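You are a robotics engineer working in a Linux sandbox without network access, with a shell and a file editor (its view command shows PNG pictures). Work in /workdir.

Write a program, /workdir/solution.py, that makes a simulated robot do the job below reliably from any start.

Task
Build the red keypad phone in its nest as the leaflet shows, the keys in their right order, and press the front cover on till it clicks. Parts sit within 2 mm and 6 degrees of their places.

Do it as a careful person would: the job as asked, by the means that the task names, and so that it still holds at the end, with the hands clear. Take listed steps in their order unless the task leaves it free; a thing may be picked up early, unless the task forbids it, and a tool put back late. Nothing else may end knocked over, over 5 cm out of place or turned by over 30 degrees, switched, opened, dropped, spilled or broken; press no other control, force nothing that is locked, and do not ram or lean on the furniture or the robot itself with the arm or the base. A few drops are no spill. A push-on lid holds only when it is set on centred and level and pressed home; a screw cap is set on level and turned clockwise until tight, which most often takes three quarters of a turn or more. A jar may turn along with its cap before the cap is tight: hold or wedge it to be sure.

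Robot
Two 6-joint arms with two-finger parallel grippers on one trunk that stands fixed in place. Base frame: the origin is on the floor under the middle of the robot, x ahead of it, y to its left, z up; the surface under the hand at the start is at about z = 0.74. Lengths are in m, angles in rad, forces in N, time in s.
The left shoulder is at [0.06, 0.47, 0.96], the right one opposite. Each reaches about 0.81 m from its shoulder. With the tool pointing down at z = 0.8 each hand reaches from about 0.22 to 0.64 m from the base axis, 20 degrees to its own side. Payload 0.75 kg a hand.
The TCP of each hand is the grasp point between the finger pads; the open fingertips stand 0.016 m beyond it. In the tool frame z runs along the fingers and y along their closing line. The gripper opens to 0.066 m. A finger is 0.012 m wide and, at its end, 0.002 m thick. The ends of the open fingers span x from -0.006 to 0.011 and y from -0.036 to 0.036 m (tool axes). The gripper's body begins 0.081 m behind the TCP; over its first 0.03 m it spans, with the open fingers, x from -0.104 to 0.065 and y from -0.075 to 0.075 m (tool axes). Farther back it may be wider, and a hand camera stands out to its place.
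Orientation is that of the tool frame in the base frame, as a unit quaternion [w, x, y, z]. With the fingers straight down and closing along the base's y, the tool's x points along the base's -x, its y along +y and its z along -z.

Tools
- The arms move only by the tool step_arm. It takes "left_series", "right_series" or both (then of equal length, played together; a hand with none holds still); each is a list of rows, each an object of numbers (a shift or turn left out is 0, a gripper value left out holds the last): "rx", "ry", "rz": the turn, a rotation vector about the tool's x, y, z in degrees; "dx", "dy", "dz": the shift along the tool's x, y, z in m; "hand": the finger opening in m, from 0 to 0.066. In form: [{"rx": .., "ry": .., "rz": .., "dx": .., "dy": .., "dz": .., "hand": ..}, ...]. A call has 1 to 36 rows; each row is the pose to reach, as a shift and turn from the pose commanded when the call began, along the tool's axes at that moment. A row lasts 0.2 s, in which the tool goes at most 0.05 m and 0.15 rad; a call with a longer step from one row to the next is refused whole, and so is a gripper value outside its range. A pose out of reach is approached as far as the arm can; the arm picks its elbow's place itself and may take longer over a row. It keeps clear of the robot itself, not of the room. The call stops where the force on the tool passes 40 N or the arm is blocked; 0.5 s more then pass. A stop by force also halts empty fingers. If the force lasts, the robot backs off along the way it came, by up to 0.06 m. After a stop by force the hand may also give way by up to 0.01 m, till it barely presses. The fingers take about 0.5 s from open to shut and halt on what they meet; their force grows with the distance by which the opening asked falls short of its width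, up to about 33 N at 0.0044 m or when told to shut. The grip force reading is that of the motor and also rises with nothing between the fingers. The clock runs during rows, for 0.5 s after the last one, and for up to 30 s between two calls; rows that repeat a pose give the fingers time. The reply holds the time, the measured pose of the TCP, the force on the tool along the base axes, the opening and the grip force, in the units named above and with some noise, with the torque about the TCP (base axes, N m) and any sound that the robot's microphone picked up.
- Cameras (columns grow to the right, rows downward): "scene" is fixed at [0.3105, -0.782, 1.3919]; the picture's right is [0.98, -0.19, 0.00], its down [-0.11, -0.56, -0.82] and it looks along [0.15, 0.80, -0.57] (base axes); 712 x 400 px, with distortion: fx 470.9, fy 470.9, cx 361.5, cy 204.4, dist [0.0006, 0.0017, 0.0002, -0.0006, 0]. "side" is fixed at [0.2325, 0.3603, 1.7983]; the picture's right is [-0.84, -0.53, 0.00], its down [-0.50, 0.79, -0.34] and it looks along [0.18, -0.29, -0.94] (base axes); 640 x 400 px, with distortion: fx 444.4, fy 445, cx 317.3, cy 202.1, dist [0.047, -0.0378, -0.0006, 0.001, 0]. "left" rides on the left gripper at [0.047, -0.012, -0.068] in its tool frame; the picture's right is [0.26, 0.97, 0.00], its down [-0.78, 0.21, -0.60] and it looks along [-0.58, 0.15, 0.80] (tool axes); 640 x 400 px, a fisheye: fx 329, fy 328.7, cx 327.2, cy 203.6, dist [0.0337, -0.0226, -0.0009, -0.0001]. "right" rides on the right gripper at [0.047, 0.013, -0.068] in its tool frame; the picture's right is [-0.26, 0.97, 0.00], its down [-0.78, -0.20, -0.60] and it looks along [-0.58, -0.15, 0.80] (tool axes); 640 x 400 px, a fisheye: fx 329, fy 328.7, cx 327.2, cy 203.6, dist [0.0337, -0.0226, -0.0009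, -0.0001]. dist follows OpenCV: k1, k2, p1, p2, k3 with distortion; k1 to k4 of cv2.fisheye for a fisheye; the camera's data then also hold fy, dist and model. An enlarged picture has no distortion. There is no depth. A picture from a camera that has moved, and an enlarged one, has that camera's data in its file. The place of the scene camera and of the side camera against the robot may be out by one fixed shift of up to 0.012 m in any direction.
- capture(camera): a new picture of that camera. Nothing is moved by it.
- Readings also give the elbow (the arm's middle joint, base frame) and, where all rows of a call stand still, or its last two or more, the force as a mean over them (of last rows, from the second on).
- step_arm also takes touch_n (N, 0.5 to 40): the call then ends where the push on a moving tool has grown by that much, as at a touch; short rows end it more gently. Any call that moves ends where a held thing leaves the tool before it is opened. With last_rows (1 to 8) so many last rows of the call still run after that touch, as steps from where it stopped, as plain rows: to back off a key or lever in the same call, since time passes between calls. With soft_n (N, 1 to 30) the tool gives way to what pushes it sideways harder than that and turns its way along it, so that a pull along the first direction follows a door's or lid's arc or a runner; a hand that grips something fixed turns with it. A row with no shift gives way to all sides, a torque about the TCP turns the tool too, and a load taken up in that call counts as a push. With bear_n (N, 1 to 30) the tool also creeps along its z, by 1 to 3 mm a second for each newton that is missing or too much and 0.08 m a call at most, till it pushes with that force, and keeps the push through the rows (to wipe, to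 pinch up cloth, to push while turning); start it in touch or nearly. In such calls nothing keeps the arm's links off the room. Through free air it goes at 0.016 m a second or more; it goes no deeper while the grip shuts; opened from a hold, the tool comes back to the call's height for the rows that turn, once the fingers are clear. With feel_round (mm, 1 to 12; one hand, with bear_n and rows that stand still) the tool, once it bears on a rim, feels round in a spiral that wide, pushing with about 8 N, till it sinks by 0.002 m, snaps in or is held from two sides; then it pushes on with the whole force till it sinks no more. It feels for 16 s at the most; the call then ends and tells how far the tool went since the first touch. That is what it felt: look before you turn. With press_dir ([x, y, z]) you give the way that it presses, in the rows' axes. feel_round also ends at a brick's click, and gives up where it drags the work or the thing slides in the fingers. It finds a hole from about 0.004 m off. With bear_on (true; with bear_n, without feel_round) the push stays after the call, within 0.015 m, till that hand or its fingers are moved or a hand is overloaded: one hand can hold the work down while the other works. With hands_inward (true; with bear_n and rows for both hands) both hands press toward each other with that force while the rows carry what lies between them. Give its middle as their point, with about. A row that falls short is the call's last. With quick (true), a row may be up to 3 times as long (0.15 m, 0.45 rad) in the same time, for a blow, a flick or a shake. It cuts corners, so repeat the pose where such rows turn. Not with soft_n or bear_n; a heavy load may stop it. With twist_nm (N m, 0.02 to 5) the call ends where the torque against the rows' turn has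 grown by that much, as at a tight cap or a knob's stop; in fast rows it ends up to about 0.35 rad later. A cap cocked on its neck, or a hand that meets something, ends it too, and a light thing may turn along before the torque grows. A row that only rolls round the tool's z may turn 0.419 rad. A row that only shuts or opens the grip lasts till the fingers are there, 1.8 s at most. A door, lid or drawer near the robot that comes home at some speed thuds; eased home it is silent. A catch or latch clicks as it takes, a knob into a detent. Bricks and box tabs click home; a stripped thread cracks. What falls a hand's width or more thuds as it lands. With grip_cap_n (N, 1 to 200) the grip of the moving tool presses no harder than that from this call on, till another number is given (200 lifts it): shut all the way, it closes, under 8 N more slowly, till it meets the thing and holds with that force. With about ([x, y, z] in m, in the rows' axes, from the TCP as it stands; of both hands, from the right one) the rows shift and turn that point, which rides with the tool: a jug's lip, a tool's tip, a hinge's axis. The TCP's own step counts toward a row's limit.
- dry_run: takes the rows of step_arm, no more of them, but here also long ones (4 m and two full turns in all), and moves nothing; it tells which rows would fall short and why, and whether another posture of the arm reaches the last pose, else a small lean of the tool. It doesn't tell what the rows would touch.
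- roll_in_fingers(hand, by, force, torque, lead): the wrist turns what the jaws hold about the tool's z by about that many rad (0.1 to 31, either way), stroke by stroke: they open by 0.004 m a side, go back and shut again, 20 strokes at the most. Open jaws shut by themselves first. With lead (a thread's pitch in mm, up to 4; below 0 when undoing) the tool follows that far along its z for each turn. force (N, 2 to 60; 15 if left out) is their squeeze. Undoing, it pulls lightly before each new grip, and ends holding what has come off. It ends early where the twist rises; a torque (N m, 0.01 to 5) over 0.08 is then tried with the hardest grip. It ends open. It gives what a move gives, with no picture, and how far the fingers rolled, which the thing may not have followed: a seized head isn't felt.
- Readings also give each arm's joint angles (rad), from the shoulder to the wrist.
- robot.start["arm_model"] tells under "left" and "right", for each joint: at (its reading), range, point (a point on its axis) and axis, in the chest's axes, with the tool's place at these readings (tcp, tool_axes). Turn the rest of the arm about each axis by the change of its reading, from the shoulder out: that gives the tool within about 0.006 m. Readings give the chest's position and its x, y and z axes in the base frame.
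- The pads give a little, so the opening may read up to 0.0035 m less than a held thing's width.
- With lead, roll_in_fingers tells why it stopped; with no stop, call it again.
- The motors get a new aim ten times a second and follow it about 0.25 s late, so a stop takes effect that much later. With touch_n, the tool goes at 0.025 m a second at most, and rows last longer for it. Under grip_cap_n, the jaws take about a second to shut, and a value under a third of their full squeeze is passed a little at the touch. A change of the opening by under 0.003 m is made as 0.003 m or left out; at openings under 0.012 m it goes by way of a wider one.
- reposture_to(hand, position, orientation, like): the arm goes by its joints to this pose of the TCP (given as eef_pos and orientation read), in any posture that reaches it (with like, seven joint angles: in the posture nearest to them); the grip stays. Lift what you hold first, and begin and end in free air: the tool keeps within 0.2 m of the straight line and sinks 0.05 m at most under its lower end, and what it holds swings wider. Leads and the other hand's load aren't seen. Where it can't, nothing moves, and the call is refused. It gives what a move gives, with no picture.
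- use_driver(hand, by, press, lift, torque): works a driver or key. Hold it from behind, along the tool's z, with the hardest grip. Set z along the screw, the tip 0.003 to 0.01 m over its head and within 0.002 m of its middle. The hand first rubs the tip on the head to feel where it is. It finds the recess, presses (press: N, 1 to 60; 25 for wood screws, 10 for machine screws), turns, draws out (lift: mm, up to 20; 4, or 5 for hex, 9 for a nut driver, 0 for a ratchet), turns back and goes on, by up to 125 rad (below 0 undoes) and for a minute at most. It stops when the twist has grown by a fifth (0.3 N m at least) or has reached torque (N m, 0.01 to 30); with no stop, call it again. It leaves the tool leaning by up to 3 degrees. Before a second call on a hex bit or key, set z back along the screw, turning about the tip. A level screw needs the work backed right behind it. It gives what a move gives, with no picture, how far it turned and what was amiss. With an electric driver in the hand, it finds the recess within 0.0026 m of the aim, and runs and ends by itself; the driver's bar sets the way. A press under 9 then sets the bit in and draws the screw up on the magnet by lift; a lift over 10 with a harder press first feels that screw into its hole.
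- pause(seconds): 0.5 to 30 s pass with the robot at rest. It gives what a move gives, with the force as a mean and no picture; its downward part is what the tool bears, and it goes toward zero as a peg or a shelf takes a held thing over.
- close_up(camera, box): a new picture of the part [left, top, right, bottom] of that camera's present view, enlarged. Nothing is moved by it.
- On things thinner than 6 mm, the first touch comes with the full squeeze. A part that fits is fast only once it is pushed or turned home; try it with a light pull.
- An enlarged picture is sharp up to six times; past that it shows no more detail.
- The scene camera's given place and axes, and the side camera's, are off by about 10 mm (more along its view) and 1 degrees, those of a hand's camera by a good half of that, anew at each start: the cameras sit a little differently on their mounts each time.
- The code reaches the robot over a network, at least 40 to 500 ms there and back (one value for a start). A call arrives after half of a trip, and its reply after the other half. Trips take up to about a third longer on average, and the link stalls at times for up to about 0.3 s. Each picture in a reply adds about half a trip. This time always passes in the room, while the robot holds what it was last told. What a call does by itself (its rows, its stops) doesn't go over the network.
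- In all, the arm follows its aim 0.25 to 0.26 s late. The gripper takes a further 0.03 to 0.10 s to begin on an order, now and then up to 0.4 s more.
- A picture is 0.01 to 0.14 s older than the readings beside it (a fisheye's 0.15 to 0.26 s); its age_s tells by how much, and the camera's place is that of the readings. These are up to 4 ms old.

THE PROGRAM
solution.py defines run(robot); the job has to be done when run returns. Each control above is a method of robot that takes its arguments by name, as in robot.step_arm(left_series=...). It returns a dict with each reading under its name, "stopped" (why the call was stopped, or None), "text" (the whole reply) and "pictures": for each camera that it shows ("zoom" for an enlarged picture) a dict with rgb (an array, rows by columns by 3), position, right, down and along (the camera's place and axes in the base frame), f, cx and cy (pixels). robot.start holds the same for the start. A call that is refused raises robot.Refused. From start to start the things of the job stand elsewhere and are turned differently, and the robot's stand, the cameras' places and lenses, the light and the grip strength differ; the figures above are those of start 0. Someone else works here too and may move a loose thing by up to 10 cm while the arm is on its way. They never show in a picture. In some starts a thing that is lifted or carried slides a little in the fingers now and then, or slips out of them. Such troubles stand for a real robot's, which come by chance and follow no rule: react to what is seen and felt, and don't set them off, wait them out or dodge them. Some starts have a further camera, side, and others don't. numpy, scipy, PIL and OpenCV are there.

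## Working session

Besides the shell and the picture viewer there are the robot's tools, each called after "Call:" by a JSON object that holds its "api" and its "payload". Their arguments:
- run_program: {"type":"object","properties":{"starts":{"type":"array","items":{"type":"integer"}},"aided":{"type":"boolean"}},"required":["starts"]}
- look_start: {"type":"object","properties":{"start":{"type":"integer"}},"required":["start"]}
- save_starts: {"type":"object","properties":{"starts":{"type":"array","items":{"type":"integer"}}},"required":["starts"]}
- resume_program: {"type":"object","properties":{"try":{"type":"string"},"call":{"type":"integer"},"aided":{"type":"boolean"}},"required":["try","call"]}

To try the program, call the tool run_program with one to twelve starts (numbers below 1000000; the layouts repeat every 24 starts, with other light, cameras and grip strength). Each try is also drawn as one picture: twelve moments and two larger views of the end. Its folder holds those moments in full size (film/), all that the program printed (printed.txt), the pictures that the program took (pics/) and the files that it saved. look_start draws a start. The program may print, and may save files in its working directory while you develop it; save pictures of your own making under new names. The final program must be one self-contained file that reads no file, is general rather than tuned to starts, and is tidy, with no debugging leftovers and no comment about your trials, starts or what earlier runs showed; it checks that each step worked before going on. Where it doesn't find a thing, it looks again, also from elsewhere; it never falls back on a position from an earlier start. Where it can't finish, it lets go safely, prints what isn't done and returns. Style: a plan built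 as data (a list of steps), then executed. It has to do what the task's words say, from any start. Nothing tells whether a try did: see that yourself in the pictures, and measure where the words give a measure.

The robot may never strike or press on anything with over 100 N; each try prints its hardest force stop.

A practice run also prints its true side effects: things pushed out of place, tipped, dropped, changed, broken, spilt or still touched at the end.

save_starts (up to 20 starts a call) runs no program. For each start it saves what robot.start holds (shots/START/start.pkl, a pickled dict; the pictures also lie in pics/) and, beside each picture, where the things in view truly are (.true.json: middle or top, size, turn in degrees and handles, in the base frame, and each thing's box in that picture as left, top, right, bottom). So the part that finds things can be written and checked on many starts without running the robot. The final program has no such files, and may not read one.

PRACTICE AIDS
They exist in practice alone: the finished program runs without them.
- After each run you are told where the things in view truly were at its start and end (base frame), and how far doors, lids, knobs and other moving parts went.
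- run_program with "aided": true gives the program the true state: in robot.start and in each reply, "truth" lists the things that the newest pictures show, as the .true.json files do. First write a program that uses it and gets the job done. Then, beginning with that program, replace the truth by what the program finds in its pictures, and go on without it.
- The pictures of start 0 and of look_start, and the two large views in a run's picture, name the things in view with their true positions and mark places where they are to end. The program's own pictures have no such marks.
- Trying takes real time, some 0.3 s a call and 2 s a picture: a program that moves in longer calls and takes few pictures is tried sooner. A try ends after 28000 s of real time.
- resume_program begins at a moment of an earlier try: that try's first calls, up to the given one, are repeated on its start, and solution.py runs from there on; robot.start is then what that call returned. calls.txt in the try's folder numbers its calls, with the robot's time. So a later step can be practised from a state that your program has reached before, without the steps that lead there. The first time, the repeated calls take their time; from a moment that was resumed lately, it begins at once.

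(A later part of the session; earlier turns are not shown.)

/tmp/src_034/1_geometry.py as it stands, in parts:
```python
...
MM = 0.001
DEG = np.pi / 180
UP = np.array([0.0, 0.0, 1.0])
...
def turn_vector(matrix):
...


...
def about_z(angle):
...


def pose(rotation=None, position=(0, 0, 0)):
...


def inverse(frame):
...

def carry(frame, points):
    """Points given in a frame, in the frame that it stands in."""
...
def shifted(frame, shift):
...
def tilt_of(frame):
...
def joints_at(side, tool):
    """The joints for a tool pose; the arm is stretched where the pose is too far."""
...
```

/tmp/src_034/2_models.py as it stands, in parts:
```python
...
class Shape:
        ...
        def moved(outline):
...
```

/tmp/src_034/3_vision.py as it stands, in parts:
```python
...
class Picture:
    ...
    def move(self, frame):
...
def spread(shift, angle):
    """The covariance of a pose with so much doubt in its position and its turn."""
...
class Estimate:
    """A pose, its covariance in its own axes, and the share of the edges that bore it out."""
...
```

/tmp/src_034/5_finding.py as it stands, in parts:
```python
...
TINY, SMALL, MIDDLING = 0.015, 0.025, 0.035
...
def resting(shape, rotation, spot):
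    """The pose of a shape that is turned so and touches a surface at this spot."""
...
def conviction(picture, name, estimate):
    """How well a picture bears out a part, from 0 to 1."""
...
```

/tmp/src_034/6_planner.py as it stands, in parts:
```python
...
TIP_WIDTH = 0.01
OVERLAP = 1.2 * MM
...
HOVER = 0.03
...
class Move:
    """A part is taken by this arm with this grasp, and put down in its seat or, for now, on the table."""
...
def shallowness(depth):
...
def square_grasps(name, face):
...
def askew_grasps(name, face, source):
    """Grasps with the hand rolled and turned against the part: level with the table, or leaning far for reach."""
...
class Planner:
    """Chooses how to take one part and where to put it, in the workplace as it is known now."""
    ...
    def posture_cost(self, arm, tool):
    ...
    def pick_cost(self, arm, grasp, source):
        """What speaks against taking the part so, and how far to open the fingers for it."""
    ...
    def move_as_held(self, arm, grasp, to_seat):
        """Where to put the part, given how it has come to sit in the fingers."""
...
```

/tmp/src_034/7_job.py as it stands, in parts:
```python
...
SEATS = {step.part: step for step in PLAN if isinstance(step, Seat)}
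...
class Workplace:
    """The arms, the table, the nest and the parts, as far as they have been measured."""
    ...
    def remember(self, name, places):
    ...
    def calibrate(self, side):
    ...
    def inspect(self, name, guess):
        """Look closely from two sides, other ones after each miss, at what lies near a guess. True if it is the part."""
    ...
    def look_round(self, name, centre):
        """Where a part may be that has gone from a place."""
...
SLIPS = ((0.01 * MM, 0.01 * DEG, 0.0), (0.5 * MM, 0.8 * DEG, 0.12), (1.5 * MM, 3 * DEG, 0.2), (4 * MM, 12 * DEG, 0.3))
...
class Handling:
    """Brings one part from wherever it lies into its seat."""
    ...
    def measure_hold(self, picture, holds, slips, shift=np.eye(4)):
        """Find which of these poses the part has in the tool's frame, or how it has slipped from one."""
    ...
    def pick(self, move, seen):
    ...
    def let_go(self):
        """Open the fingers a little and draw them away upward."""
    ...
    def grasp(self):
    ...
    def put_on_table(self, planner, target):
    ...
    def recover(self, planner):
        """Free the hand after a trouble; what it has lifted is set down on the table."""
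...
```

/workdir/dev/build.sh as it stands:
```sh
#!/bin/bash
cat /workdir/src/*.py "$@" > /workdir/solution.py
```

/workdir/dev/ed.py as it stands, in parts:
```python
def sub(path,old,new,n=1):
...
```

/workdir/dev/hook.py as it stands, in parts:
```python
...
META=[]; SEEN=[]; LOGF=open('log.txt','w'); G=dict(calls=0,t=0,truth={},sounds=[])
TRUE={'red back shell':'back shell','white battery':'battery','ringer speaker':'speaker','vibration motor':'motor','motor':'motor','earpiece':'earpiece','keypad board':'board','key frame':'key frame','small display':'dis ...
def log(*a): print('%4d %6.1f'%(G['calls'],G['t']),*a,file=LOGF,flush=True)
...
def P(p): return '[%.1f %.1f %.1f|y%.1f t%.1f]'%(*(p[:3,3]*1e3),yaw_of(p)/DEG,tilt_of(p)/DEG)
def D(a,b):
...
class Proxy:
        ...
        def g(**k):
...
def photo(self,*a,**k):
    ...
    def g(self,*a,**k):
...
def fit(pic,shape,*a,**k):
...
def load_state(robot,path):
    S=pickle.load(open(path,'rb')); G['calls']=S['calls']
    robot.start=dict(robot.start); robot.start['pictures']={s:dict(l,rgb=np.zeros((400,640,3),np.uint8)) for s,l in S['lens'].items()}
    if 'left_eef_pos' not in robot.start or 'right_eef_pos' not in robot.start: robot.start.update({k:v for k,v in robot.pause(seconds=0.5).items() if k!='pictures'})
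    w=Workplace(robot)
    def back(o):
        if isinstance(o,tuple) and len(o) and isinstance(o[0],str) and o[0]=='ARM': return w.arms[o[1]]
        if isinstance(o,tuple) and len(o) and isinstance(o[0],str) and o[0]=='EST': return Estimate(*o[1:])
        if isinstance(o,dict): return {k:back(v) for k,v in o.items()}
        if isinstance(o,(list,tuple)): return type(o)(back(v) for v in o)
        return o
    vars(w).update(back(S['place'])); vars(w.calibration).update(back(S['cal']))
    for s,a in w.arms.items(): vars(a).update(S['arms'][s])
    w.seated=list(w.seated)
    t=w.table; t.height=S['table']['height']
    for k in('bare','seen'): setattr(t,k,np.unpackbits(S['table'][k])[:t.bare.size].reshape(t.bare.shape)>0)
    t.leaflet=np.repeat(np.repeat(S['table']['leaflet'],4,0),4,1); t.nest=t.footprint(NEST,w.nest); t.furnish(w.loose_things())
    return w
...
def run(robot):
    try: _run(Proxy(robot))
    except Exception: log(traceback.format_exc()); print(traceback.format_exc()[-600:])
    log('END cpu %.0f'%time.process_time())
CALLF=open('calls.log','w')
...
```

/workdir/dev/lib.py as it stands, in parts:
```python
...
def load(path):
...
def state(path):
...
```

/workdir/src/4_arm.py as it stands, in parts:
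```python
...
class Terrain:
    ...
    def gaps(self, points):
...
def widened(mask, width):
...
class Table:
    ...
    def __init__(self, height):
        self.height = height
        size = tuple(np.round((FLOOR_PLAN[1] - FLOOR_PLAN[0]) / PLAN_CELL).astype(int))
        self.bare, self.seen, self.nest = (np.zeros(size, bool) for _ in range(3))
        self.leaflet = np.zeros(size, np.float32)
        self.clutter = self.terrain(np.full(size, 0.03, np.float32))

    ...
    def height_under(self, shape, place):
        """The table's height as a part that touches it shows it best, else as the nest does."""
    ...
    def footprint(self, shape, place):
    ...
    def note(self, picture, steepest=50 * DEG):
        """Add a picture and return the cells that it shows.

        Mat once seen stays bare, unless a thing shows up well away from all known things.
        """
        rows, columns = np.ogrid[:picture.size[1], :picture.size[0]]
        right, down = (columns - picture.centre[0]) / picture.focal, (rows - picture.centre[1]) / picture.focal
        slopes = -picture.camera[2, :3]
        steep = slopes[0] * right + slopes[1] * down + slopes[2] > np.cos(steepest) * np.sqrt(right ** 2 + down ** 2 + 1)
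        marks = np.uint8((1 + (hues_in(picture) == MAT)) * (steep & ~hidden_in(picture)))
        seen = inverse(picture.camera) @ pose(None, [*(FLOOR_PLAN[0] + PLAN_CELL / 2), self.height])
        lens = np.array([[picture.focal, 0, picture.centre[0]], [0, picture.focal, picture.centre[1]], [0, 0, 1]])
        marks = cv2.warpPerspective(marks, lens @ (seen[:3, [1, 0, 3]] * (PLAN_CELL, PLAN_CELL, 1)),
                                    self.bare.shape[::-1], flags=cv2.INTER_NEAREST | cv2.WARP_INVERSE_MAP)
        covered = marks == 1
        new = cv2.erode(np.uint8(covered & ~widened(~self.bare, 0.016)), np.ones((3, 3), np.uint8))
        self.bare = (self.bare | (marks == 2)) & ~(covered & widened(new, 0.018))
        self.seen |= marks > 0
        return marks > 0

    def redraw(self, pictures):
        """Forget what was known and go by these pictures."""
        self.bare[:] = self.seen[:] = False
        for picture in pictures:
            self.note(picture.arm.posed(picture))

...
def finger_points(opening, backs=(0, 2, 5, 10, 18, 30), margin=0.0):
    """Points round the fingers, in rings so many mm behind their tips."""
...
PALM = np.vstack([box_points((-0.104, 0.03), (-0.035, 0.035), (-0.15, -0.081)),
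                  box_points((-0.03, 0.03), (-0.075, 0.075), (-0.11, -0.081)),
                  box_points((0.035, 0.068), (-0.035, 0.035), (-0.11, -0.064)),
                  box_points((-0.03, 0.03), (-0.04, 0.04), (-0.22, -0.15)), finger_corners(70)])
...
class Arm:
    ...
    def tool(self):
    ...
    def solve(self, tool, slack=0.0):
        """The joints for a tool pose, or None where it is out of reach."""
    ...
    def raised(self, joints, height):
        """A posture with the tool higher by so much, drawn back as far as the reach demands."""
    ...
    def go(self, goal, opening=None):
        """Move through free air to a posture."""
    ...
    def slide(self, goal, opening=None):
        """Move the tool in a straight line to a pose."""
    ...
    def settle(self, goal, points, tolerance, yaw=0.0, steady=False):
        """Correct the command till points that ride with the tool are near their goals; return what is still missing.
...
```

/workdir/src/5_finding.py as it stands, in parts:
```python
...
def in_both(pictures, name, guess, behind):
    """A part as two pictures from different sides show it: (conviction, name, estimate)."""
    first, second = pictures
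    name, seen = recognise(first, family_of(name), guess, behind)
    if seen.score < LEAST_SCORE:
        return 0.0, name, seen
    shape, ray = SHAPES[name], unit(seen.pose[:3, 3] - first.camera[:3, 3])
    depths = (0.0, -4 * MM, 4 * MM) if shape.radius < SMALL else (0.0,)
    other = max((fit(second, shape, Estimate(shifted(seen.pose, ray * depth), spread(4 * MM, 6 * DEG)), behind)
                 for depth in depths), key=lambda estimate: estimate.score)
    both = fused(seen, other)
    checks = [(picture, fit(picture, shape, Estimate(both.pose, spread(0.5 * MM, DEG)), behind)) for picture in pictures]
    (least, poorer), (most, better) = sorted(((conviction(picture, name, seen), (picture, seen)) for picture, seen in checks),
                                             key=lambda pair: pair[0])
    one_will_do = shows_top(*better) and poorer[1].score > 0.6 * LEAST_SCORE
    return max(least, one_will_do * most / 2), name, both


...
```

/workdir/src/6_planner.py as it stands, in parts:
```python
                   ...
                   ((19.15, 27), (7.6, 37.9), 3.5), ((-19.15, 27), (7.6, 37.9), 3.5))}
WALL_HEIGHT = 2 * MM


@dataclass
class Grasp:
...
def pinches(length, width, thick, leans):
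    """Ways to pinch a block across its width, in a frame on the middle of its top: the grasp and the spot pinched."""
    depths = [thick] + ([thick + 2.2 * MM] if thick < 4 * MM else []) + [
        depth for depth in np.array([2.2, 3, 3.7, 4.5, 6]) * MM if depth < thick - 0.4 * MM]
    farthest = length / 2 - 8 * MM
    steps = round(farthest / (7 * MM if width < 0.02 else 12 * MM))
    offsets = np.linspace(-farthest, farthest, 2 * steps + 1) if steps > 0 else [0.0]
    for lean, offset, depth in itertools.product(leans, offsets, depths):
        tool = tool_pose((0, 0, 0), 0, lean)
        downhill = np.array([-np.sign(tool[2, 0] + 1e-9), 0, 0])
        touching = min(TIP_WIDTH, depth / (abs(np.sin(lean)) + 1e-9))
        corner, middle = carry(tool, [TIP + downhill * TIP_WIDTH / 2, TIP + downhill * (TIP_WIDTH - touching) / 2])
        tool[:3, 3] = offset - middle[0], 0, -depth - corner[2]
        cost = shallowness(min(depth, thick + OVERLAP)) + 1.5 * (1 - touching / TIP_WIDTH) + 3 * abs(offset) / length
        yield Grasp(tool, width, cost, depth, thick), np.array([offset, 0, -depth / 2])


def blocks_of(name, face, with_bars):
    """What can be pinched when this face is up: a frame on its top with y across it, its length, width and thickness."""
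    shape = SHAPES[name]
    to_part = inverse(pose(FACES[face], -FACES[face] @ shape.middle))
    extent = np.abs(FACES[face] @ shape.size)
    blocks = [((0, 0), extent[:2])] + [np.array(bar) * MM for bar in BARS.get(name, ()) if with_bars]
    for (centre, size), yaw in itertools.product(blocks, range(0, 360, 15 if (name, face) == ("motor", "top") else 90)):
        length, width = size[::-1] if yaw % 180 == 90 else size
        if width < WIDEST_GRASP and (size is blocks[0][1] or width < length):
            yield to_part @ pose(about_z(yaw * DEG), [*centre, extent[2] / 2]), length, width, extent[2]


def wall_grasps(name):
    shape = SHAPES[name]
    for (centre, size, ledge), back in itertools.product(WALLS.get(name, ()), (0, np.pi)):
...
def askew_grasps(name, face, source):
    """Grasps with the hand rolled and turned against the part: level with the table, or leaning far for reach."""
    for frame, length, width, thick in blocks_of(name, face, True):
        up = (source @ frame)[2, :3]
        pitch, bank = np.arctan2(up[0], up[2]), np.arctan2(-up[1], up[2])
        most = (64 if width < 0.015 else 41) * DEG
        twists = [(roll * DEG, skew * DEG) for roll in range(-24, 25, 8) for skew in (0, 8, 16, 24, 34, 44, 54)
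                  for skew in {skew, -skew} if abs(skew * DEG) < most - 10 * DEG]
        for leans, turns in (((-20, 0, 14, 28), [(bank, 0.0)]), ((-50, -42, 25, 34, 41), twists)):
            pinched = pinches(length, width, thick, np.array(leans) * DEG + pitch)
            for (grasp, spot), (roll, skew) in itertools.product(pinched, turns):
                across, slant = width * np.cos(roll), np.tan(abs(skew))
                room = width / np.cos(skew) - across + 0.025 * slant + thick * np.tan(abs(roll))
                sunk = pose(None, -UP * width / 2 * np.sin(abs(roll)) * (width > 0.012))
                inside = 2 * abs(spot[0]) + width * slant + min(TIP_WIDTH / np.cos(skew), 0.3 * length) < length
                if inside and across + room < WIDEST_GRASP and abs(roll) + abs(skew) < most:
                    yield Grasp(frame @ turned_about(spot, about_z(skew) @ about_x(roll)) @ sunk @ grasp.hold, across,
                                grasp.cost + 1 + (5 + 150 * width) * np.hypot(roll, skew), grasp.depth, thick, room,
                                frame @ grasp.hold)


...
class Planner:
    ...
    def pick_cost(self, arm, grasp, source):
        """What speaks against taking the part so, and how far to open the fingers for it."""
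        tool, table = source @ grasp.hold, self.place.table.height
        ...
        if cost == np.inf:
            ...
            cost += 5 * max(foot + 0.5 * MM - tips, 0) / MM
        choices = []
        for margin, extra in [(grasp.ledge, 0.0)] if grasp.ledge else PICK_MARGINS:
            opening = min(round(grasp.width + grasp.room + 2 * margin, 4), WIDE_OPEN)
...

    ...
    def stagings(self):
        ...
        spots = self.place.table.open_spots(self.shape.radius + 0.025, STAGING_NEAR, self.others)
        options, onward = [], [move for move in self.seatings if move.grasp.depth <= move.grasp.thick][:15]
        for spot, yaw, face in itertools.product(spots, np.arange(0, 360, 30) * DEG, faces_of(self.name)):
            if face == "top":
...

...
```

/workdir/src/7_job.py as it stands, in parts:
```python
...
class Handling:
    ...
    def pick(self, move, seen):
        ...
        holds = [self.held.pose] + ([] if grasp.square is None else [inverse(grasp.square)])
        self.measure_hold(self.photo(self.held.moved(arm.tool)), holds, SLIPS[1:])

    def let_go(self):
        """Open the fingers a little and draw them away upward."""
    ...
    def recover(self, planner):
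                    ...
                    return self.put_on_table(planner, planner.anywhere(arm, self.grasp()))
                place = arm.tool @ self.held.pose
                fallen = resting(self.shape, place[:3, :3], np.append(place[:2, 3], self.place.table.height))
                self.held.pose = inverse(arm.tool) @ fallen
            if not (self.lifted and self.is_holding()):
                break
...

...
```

View /workdir/dev/v.png

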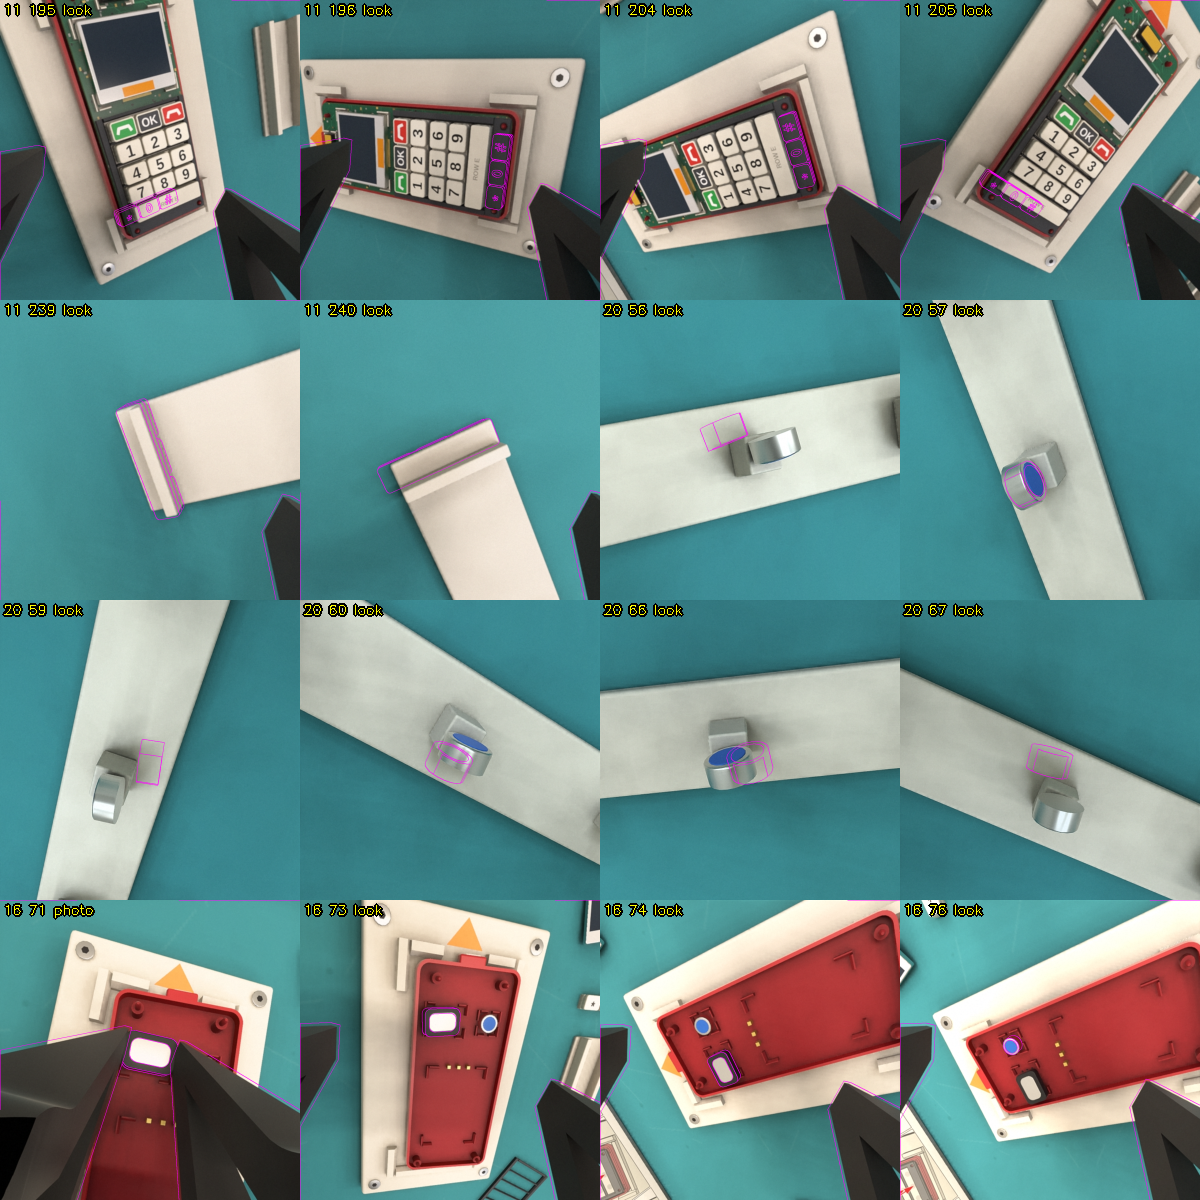

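```bash
cd /workdir/dev; export OMP_NUM_THREADS=1 OPENBLAS_NUM_THREADS=1; cat ed.py; cat > /tmp/e4.py <<'E'
import sys; sys.path.insert(0,'/workdir/dev')
from ed import *
# A. ghosts
sub('4_','''        self.bare, self.seen, self.nest = (np.zeros(size, bool) for _ in range(3))''','''        self.bare, self.once_bare, self.seen, self.nest = (np.zeros(size, bool) for _ in range(4))''')
sub('4_','''        self.seen |= marks > 0
        return marks > 0
''','''        self.once_bare |= self.bare
        self.seen |= marks > 0
        return marks > 0

    def vacate(self, shape, place):
        """A part has been lifted from this pose: the mat is bare there, unless the part lay on a rack."""
        covered = self.footprint(shape, place)
        self.bare |= widened(covered, 0.015) & self.once_bare
        if carry(place, shape.corners)[:, 2].max() < self.height + shape.size[2] + 2.5 * MM:
            self.bare |= widened(covered, 2 * MM)
''')
sub('4_','''        self.bare[:] = self.seen[:] = False''','''        self.bare[:] = self.once_bare[:] = self.seen[:] = False''')
sub('7_','''        self.measure_hold(self.photo(self.held.moved(arm.tool)), holds, SLIPS[1:])
''','''        self.measure_hold(self.photo(self.held.moved(arm.tool)), holds, SLIPS[1:])
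        self.place.table.vacate(self.shape, seen.pose)
''')
sub('6_','''        options, onward = [], [move for move in self.seatings if move.grasp.depth <= move.grasp.thick][:15]
''','''        options, flush = [], [move for move in self.seatings if move.grasp.depth <= move.grasp.thick]
        onward = [move for arm in self.place.arms.values() for move in [each for each in flush if each.arm is arm][:12]]
''')
# B. corner grasps
sub('6_','''WALL_HEIGHT = 2 * MM
''','''WALL_HEIGHT = 2 * MM
# Parts whose corners are sharp and near enough to each other to be pinched across a diagonal.
CORNERED = ("display",)
''')
sub('6_','''    """Ways to pinch a block across its width, in a frame on the middle of its top: the grasp and the spot pinched."""''',
'''    """Ways to pinch a block across its width, in a frame on the middle of its top: the grasp and the spot pinched.

    A block of no length stands for two opposite corners, which are met by the deepest points of the fingertips.
    """''')
sub('6_','''        tool[:3, 3] = offset - middle[0], 0, -depth - corner[2]
        cost = shallowness(min(depth, thick + OVERLAP)) + 1.5 * (1 - touching / TIP_WIDTH) + 3 * abs(offset) / length
''','''        if not length and touching < TIP_WIDTH:
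            middle = (2 * corner + middle) / 3
        tool[:3, 3] = offset - middle[0], 0, -depth - corner[2]
        cost = shallowness(min(depth, thick + OVERLAP)) + 1.5 * (1 - touching / TIP_WIDTH)
        cost += 3 * abs(offset) / length if length else 5
''')
sub('6_','''            yield to_part @ pose(about_z(yaw * DEG), [*centre, extent[2] / 2]), length, width, extent[2]
''','''            yield to_part @ pose(about_z(yaw * DEG), [*centre, extent[2] / 2]), length, width, extent[2]
    for x, y in itertools.product((1, -1), repeat=2) if name in CORNERED and extent[2] == shape.size[2] else ():
        frame = pose(about_z(np.arctan2(x * extent[0], y * extent[1])), UP * extent[2] / 2)
        yield to_part @ frame, 0.0, np.hypot(*extent[:2]) - 0.8 * MM, extent[2]
''')
sub('6_','''                inside = 2 * abs(spot[0]) + width * slant + min(TIP_WIDTH / np.cos(skew), 0.3 * length) < length
''','''                inside = 2 * abs(spot[0]) + width * slant + min(TIP_WIDTH / np.cos(skew), 0.3 * length) <= length
''')
# C1. do not clamp the phone along with a part
sub('6_','''        choices = []
        for margin, extra in''','''        cost += 8 * np.clip(-self.terrains[1].gaps(carry(tool, finger_points(grasp.width))).min() / MM - 0.2, 0, 1)
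        choices = []
        for margin, extra in''')
# D. depth sweep, fallen on the terrain
sub('5_','''    depths = (0.0, -4 * MM, 4 * MM) if shape.radius < SMALL else (0.0,)
    other = max((fit(second, shape, Estimate(shifted(seen.pose, ray * depth), spread(4 * MM, 6 * DEG)), behind)
                 for depth in depths), key=lambda estimate: estimate.score)
''','''
    def nearest(depths):
        return max((fit(second, shape, Estimate(shifted(seen.pose, ray * depth * MM), spread(4 * MM, 6 * DEG)), behind)
                    for depth in depths), key=lambda estimate: estimate.score)

    other = nearest((0, -4, 4) if shape.radius < SMALL else (0,))
    if other.score < 0.6 and conviction(first, name, seen) > 0:
        other = max(other, nearest(range(-24, 17, 4)), key=lambda estimate: estimate.score)
        seen = fit(first, shape, Estimate(shifted(seen.pose, ray * (ray @ (other.pose - seen.pose)[:3, 3])),
                                          spread(2 * MM, 5 * DEG)), behind)
''')
sub('7_','''                place = arm.tool @ self.held.pose
                fallen = resting(self.shape, place[:3, :3], np.append(place[:2, 3], self.place.table.height))
                self.held.pose = inverse(arm.tool) @ fallen
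''','''                fall = np.median(planner.gaps(carry(arm.tool, arm.load))) - self.shape.size[2] / 2
                self.held.pose = inverse(arm.tool) @ shifted(arm.tool @ self.held.pose, -UP * fall)
''')
E
python /tmp/e4.py; python - <<'E'
s=open('hook.py').read()
if 'once_bare' not in s:
    s=s.replace("    t.leaflet=np.repeat(","    t.once_bare=t.bare.copy(); t.leaflet=np.repeat(")
    open('hook.py','w').write(s)
E
python p4.py "034_start2:front cover" 034_start17:display 033_start13:display 033_start16:display 034_start2:display 034_start7:display  034_start16:display 028_start4:display 028_start9:display 2>&1 | tail -20
```

```text
def sub(path,old,new,n=1):
    path='/workdir/src/'+[f for f in __import__('os').listdir('/workdir/src') if f.startswith(str(path))][0]
    s=open(path).read(); assert s.count(old)>=1,(path,old); open(path,'w').write(s.replace(old,new) if n==0 else s.replace(old,new,n))
def between(path,a,b,new):
    path='/workdir/src/'+[f for f in __import__('os').listdir('/workdir/src') if f.startswith(str(path))][0]
    s=open(path).read(); i=s.index(a); j=s.index(b,i) if b else len(s); open(path,'w').write(s[:i]+new+s[j:])
  front cover t 1 r>top t0 c12 w56 o66 l25 tip[0 0 4] 1s
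034_start17
  display    t 0 r>top t0 c28 w53 o63 l-45 tip[-2  2  4] 3s
033_start13
  display    t21 r~>top t27 c26 w33 o49 l58 tip[12  1  0] 2s
033_start16
  display    t19 r~>top t30 c28 w42 o56 l46 tip[0 2 1] 3s
034_start2
  display    t25 r~>top t27 c28 w34 o58 l59 tip[-1  0  2] 3s
034_start7
  display    t 1 r~>top t14 c20 w34 o48 l33 tip[13  0 -2] 3s
034_start16
Traceback (most recent call last):
  File "/workdir/dev/p4.py", line 23, in <module>
    w=state(run+'/state_%d.pkl'%PLAN.index(SEATS[name])); plan(w,name,[q for j,n,q in S if n==name][0])
  File "/workdir/dev/lib.py", line 33, in state
    exec(src[src.index('def load_state'):src.index('def carry_out')],g); return g['load_state'](FakeRobot(),'/workdir/runs/'+path)
                                                                                ~~~~~~~~~~~~~~~^^^^^^^^^^^^^^^^^^^^^^^^^^^^^^^^^^^
  File "<string>", line 2, in load_state
FileNotFoundError: [Errno 2] No such file or directory: '/workdir/runs/034_start16/state_6.pkl'
```

```bash
cd /workdir/dev; export OMP_NUM_THREADS=1 OPENBLAS_NUM_THREADS=1; python mp.py 4 300 034_start17:227,228,-229,231; cat > j4.py <<'E'
exec(open('p4.py').read().split('for a in sys.argv')[0])
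name='display'
for run,k in (('034_start17',0),('034_start17',-1),('033_start13',0),('033_start16',0),('034_start2',0),('028_start4',0),('028_start9',0),('034_start7',0),('033_start20',0)):
    S=pickle.load(open('../runs/%s/seen.pkl'%run,'rb')); w=state(run+'/state_6.pkl'); src=[q for j,n,q in S if n==name][k]
    pl=Planner(w,SEATS[name]); print(run,P(src))
    for kind,gs in (('square',square_grasps(name,'top')),('askew',list(askew_grasps(name,'top',src)))):
        for corner in (0,1):
            c=[(g.cost+pl.pick_cost(a,g,src)[0],i,a.side) for i,g in enumerate(gs) if (g.width>0.045)==corner for a in [w.arms['right']]]
            b=min(c); g=gs[b[1]]; a=w.arms[b[2]]; t=src@g.hold
            if b[0]<np.inf: print('   %-6s corner%d c%.1f gcost %.1f posture %.1f depth %.1f w%.0f room%.0f tilt%.0f q'%(kind,corner,b[0],g.cost,pl.posture_cost(a,t),g.depth*1e3,g.width*1e3,g.room*1e3,180-tilt_of(t)/DEG),np.round(a.solve(t)/DEG), 'palm %.0f'%(pl.gaps(carry(t,PALM)).min()*1e3))
E
python j4.py
```

```text
034_start17 [643.6 -34.5 752.2|y-95.6 t0.2]
   square corner1 c14.4 gcost 6.0 posture 8.4 depth 5.7 w53 room0 tilt45 q [38. 68. 43. -7. 24.  9.] palm 13
   askew  corner0 c16.0 gcost 5.6 posture 10.3 depth 5.7 w42 room10 tilt51 q [ 42.  69.  45. -47.  26.  71.] palm 3
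   askew  corner1 c17.6 gcost 8.9 posture 8.7 depth 5.7 w53 room1 tilt50 q [ 40.  67.  49. -35.  17.  31.] palm 6
034_start17 [665.1 -32.8 746.6|y-91.2 t18.2]
033_start13 [624.1 -17.0 747.4|y-98.7 t20.8]
   askew  corner0 c12.9 gcost 7.3 posture 5.6 depth 3.5 w33 room6 tilt44 q [33. 67. 46. 36. 31. 99.] palm 4
033_start16 [637.0 -60.7 747.4|y-72.8 t19.1]
   askew  corner0 c11.6 gcost 6.6 posture 4.9 depth 3.5 w42 room10 tilt37 q [  38.   67.   44.  -18.   35. -165.] palm 15
   askew  corner1 c12.7 gcost 8.2 posture 4.5 depth 3.5 w53 room0 tilt43 q [ 33.  64.  51.  20.  24. -43.] palm 20
034_start2 [624.3 -65.6 748.9|y-90.1 t25.0]
   askew  corner0 c9.4 gcost 6.3 posture 3.0 depth 5.7 w33 room6 tilt37 q [28. 65. 46. 32. 42. 94.] palm 22
   askew  corner1 c19.8 gcost 12.2 posture 5.5 depth 2.2 w53 room1 tilt44 q [ 38.  61.  59. -24.  19.  14.] palm 5
028_start4 [590.3 -1.6 739.4|y-87.2 t0.3]
   square corner1 c30.4 gcost 9.3 posture 5.6 depth 2.2 w53 room0 tilt40 q [41. 66. 47.  1. 27. -1.] palm 13
   askew  corner0 c30.9 gcost 9.6 posture 8.4 depth 2.2 w34 room14 tilt50 q [ 34.  68.  48.  55.  32. -75.] palm 6
   askew  corner1 c31.3 gcost 10.3 posture 5.6 depth 2.2 w53 room0 tilt42 q [41. 65. 50.  1. 23. -1.] palm 10
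028_start9 [656.7 -76.8 749.7|y-111.8 t24.9]
   askew  corner0 c17.6 gcost 8.2 posture 9.2 depth 3.5 w31 room13 tilt43 q [ 28.  69.  42.  32.  33. -47.] palm 8
   askew  corner1 c13.4 gcost 8.8 posture 4.1 depth 3.0 w53 room0 tilt43 q [  34.   64.   51.   -4.   21. -152.] palm 4
034_start7 [633.0 -94.2 749.8|y-100.1 t0.5]
   square corner0 c8.5 gcost 1.7 posture 6.8 depth 5.7 w42 room0 tilt40 q [  43.   69.   41.  -41.   52. -106.] palm 10
   square corner1 c8.7 gcost 5.7 posture 2.9 depth 5.7 w53 room0 tilt35 q [34. 62. 52. -5. 31.  9.] palm 27
   askew  corner0 c6.2 gcost 4.0 posture 2.2 depth 5.7 w42 room5 tilt35 q [  38.   64.   50.  -26.   38. -120.] palm 17
   askew  corner1 c10.8 gcost 6.9 posture 3.8 depth 5.7 w53 room0 tilt42 q [ 34.  59.  62. -10.  18.  14.] palm 16Traceback (most recent call last):
  File "/workdir/dev/j4.py", line 4, in <module>
    S=pickle.load(open('../runs/%s/seen.pkl'%run,'rb')); w=state(run+'/state_6.pkl'); src=[q for j,n,q in S if n==name][k]
                                                           ~~~~~^^^^^^^^^^^^^^^^^^^^
  File "/workdir/dev/lib.py", line 33, in state
    exec(src[src.index('def load_state'):src.index('def carry_out')],g); return g['load_state'](FakeRobot(),'/workdir/runs/'+path)
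                                                                                ~~~~~~~~~~~~~~~^^^^^^^^^^^^^^^^^^^^^^^^^^^^^^^^^^^
  File "<string>", line 2, in load_state
FileNotFoundError: [Errno 2] No such file or directory: '/workdir/runs/033_start20/state_6.pkl'
```

View /workdir/dev/v.png

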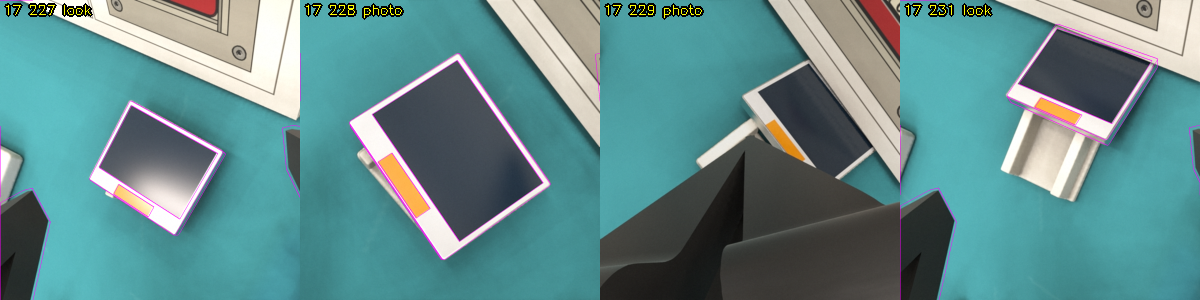

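```bash
cd /workdir/dev; cat > x6.py <<'E'
# far display: pick, lift, put back; corner grasps first, then the others
def is_corner(g): return g.width>0.045
def choose(w,pl,src,corner):
    a=w.arms['right']; src=shifted(src,UP*(w.table.height-w.table.height_under(pl.shape,src)))
    gs=[g for g in square_grasps('display','top')+list(askew_grasps('display','top',src)) if is_corner(g)==corner]
    c=[(g.cost+r[0],i,r[1]) for i,g in enumerate(gs) for r in [pl.pick_cost(a,g,src)]]; b=min(c)
    if b[0]==np.inf: return None
    g=gs[b[1]]; sk=0 if g.square is None else turn_vector(g.hold[:3,:3]@g.square[:3,:3].T)/DEG
    log(' CHOSE corner',corner,'c%.1f w%.0f depth %.1f tilt %.0f'%(b[0],g.width*1e3,g.depth*1e3,180-tilt_of(src@g.hold)/DEG),'twist',sk,'q',a.solve(src@g.hold)/DEG)
    return Move(b[0],a,g,b[2],src,False)
def run(robot):
    robot=Proxy(robot)
    try:
        w=Workplace(robot); w.calibrate('right'); w.arms={'right':w.arms['right'],'left':w.arms['left']}
        global side_for; side_for=lambda p:'right'
        c=[np.array(t['centre']) for t in robot.start['truth'] if t['name']=='small display'][0]
        w.remember('display',w.look_round('display',c))
        for k,corner in enumerate((1,1,1,0,0,1)):
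            if not w.inspect('display',w.loose['display'][0]) and not any(w.inspect('display',g) for g in w.look_round('display',c)[:2]): break
            seen=w.loose['display'][0]; h=Handling(w,SEATS['display']); pl=Planner(w,h.step); m=choose(w,pl,seen.pose,bool(corner))
            if m is None: log(' NONE corner',corner); continue
            h.arm=m.arm
            try:
                h.pick(m,seen); a=h.arm
                if k==5: h.put_on_table(pl,pl.move_as_held(a,h.grasp(),False).target); w.inspect('display',w.loose['display'][0]); break
                t0=a.tool; a.go(a.raised(a.joints,0.05)); a.go(joints_at('right',t0)); h.measure_hold(h.photo(h.held.moved(a.tool)),[h.held.pose],SLIPS)
                log(' RESULT held',corner)
                goal=shifted(t0,-UP*(HOVER-0.0015)); a.slide(shifted(goal,UP*0.006)); a.settle(goal,a.load,np.array([2,2,1.5])*MM); h.let_go()
            except Trouble as e:
                log(' RESULT failed',corner,e); h.recover(pl)
    except Exception: log(traceback.format_exc()); print(traceback.format_exc()[-600:])
    log('END cpu %.0f'%time.process_time())
E
./build.sh hook.py x6.py
```

```text
(no output)
```

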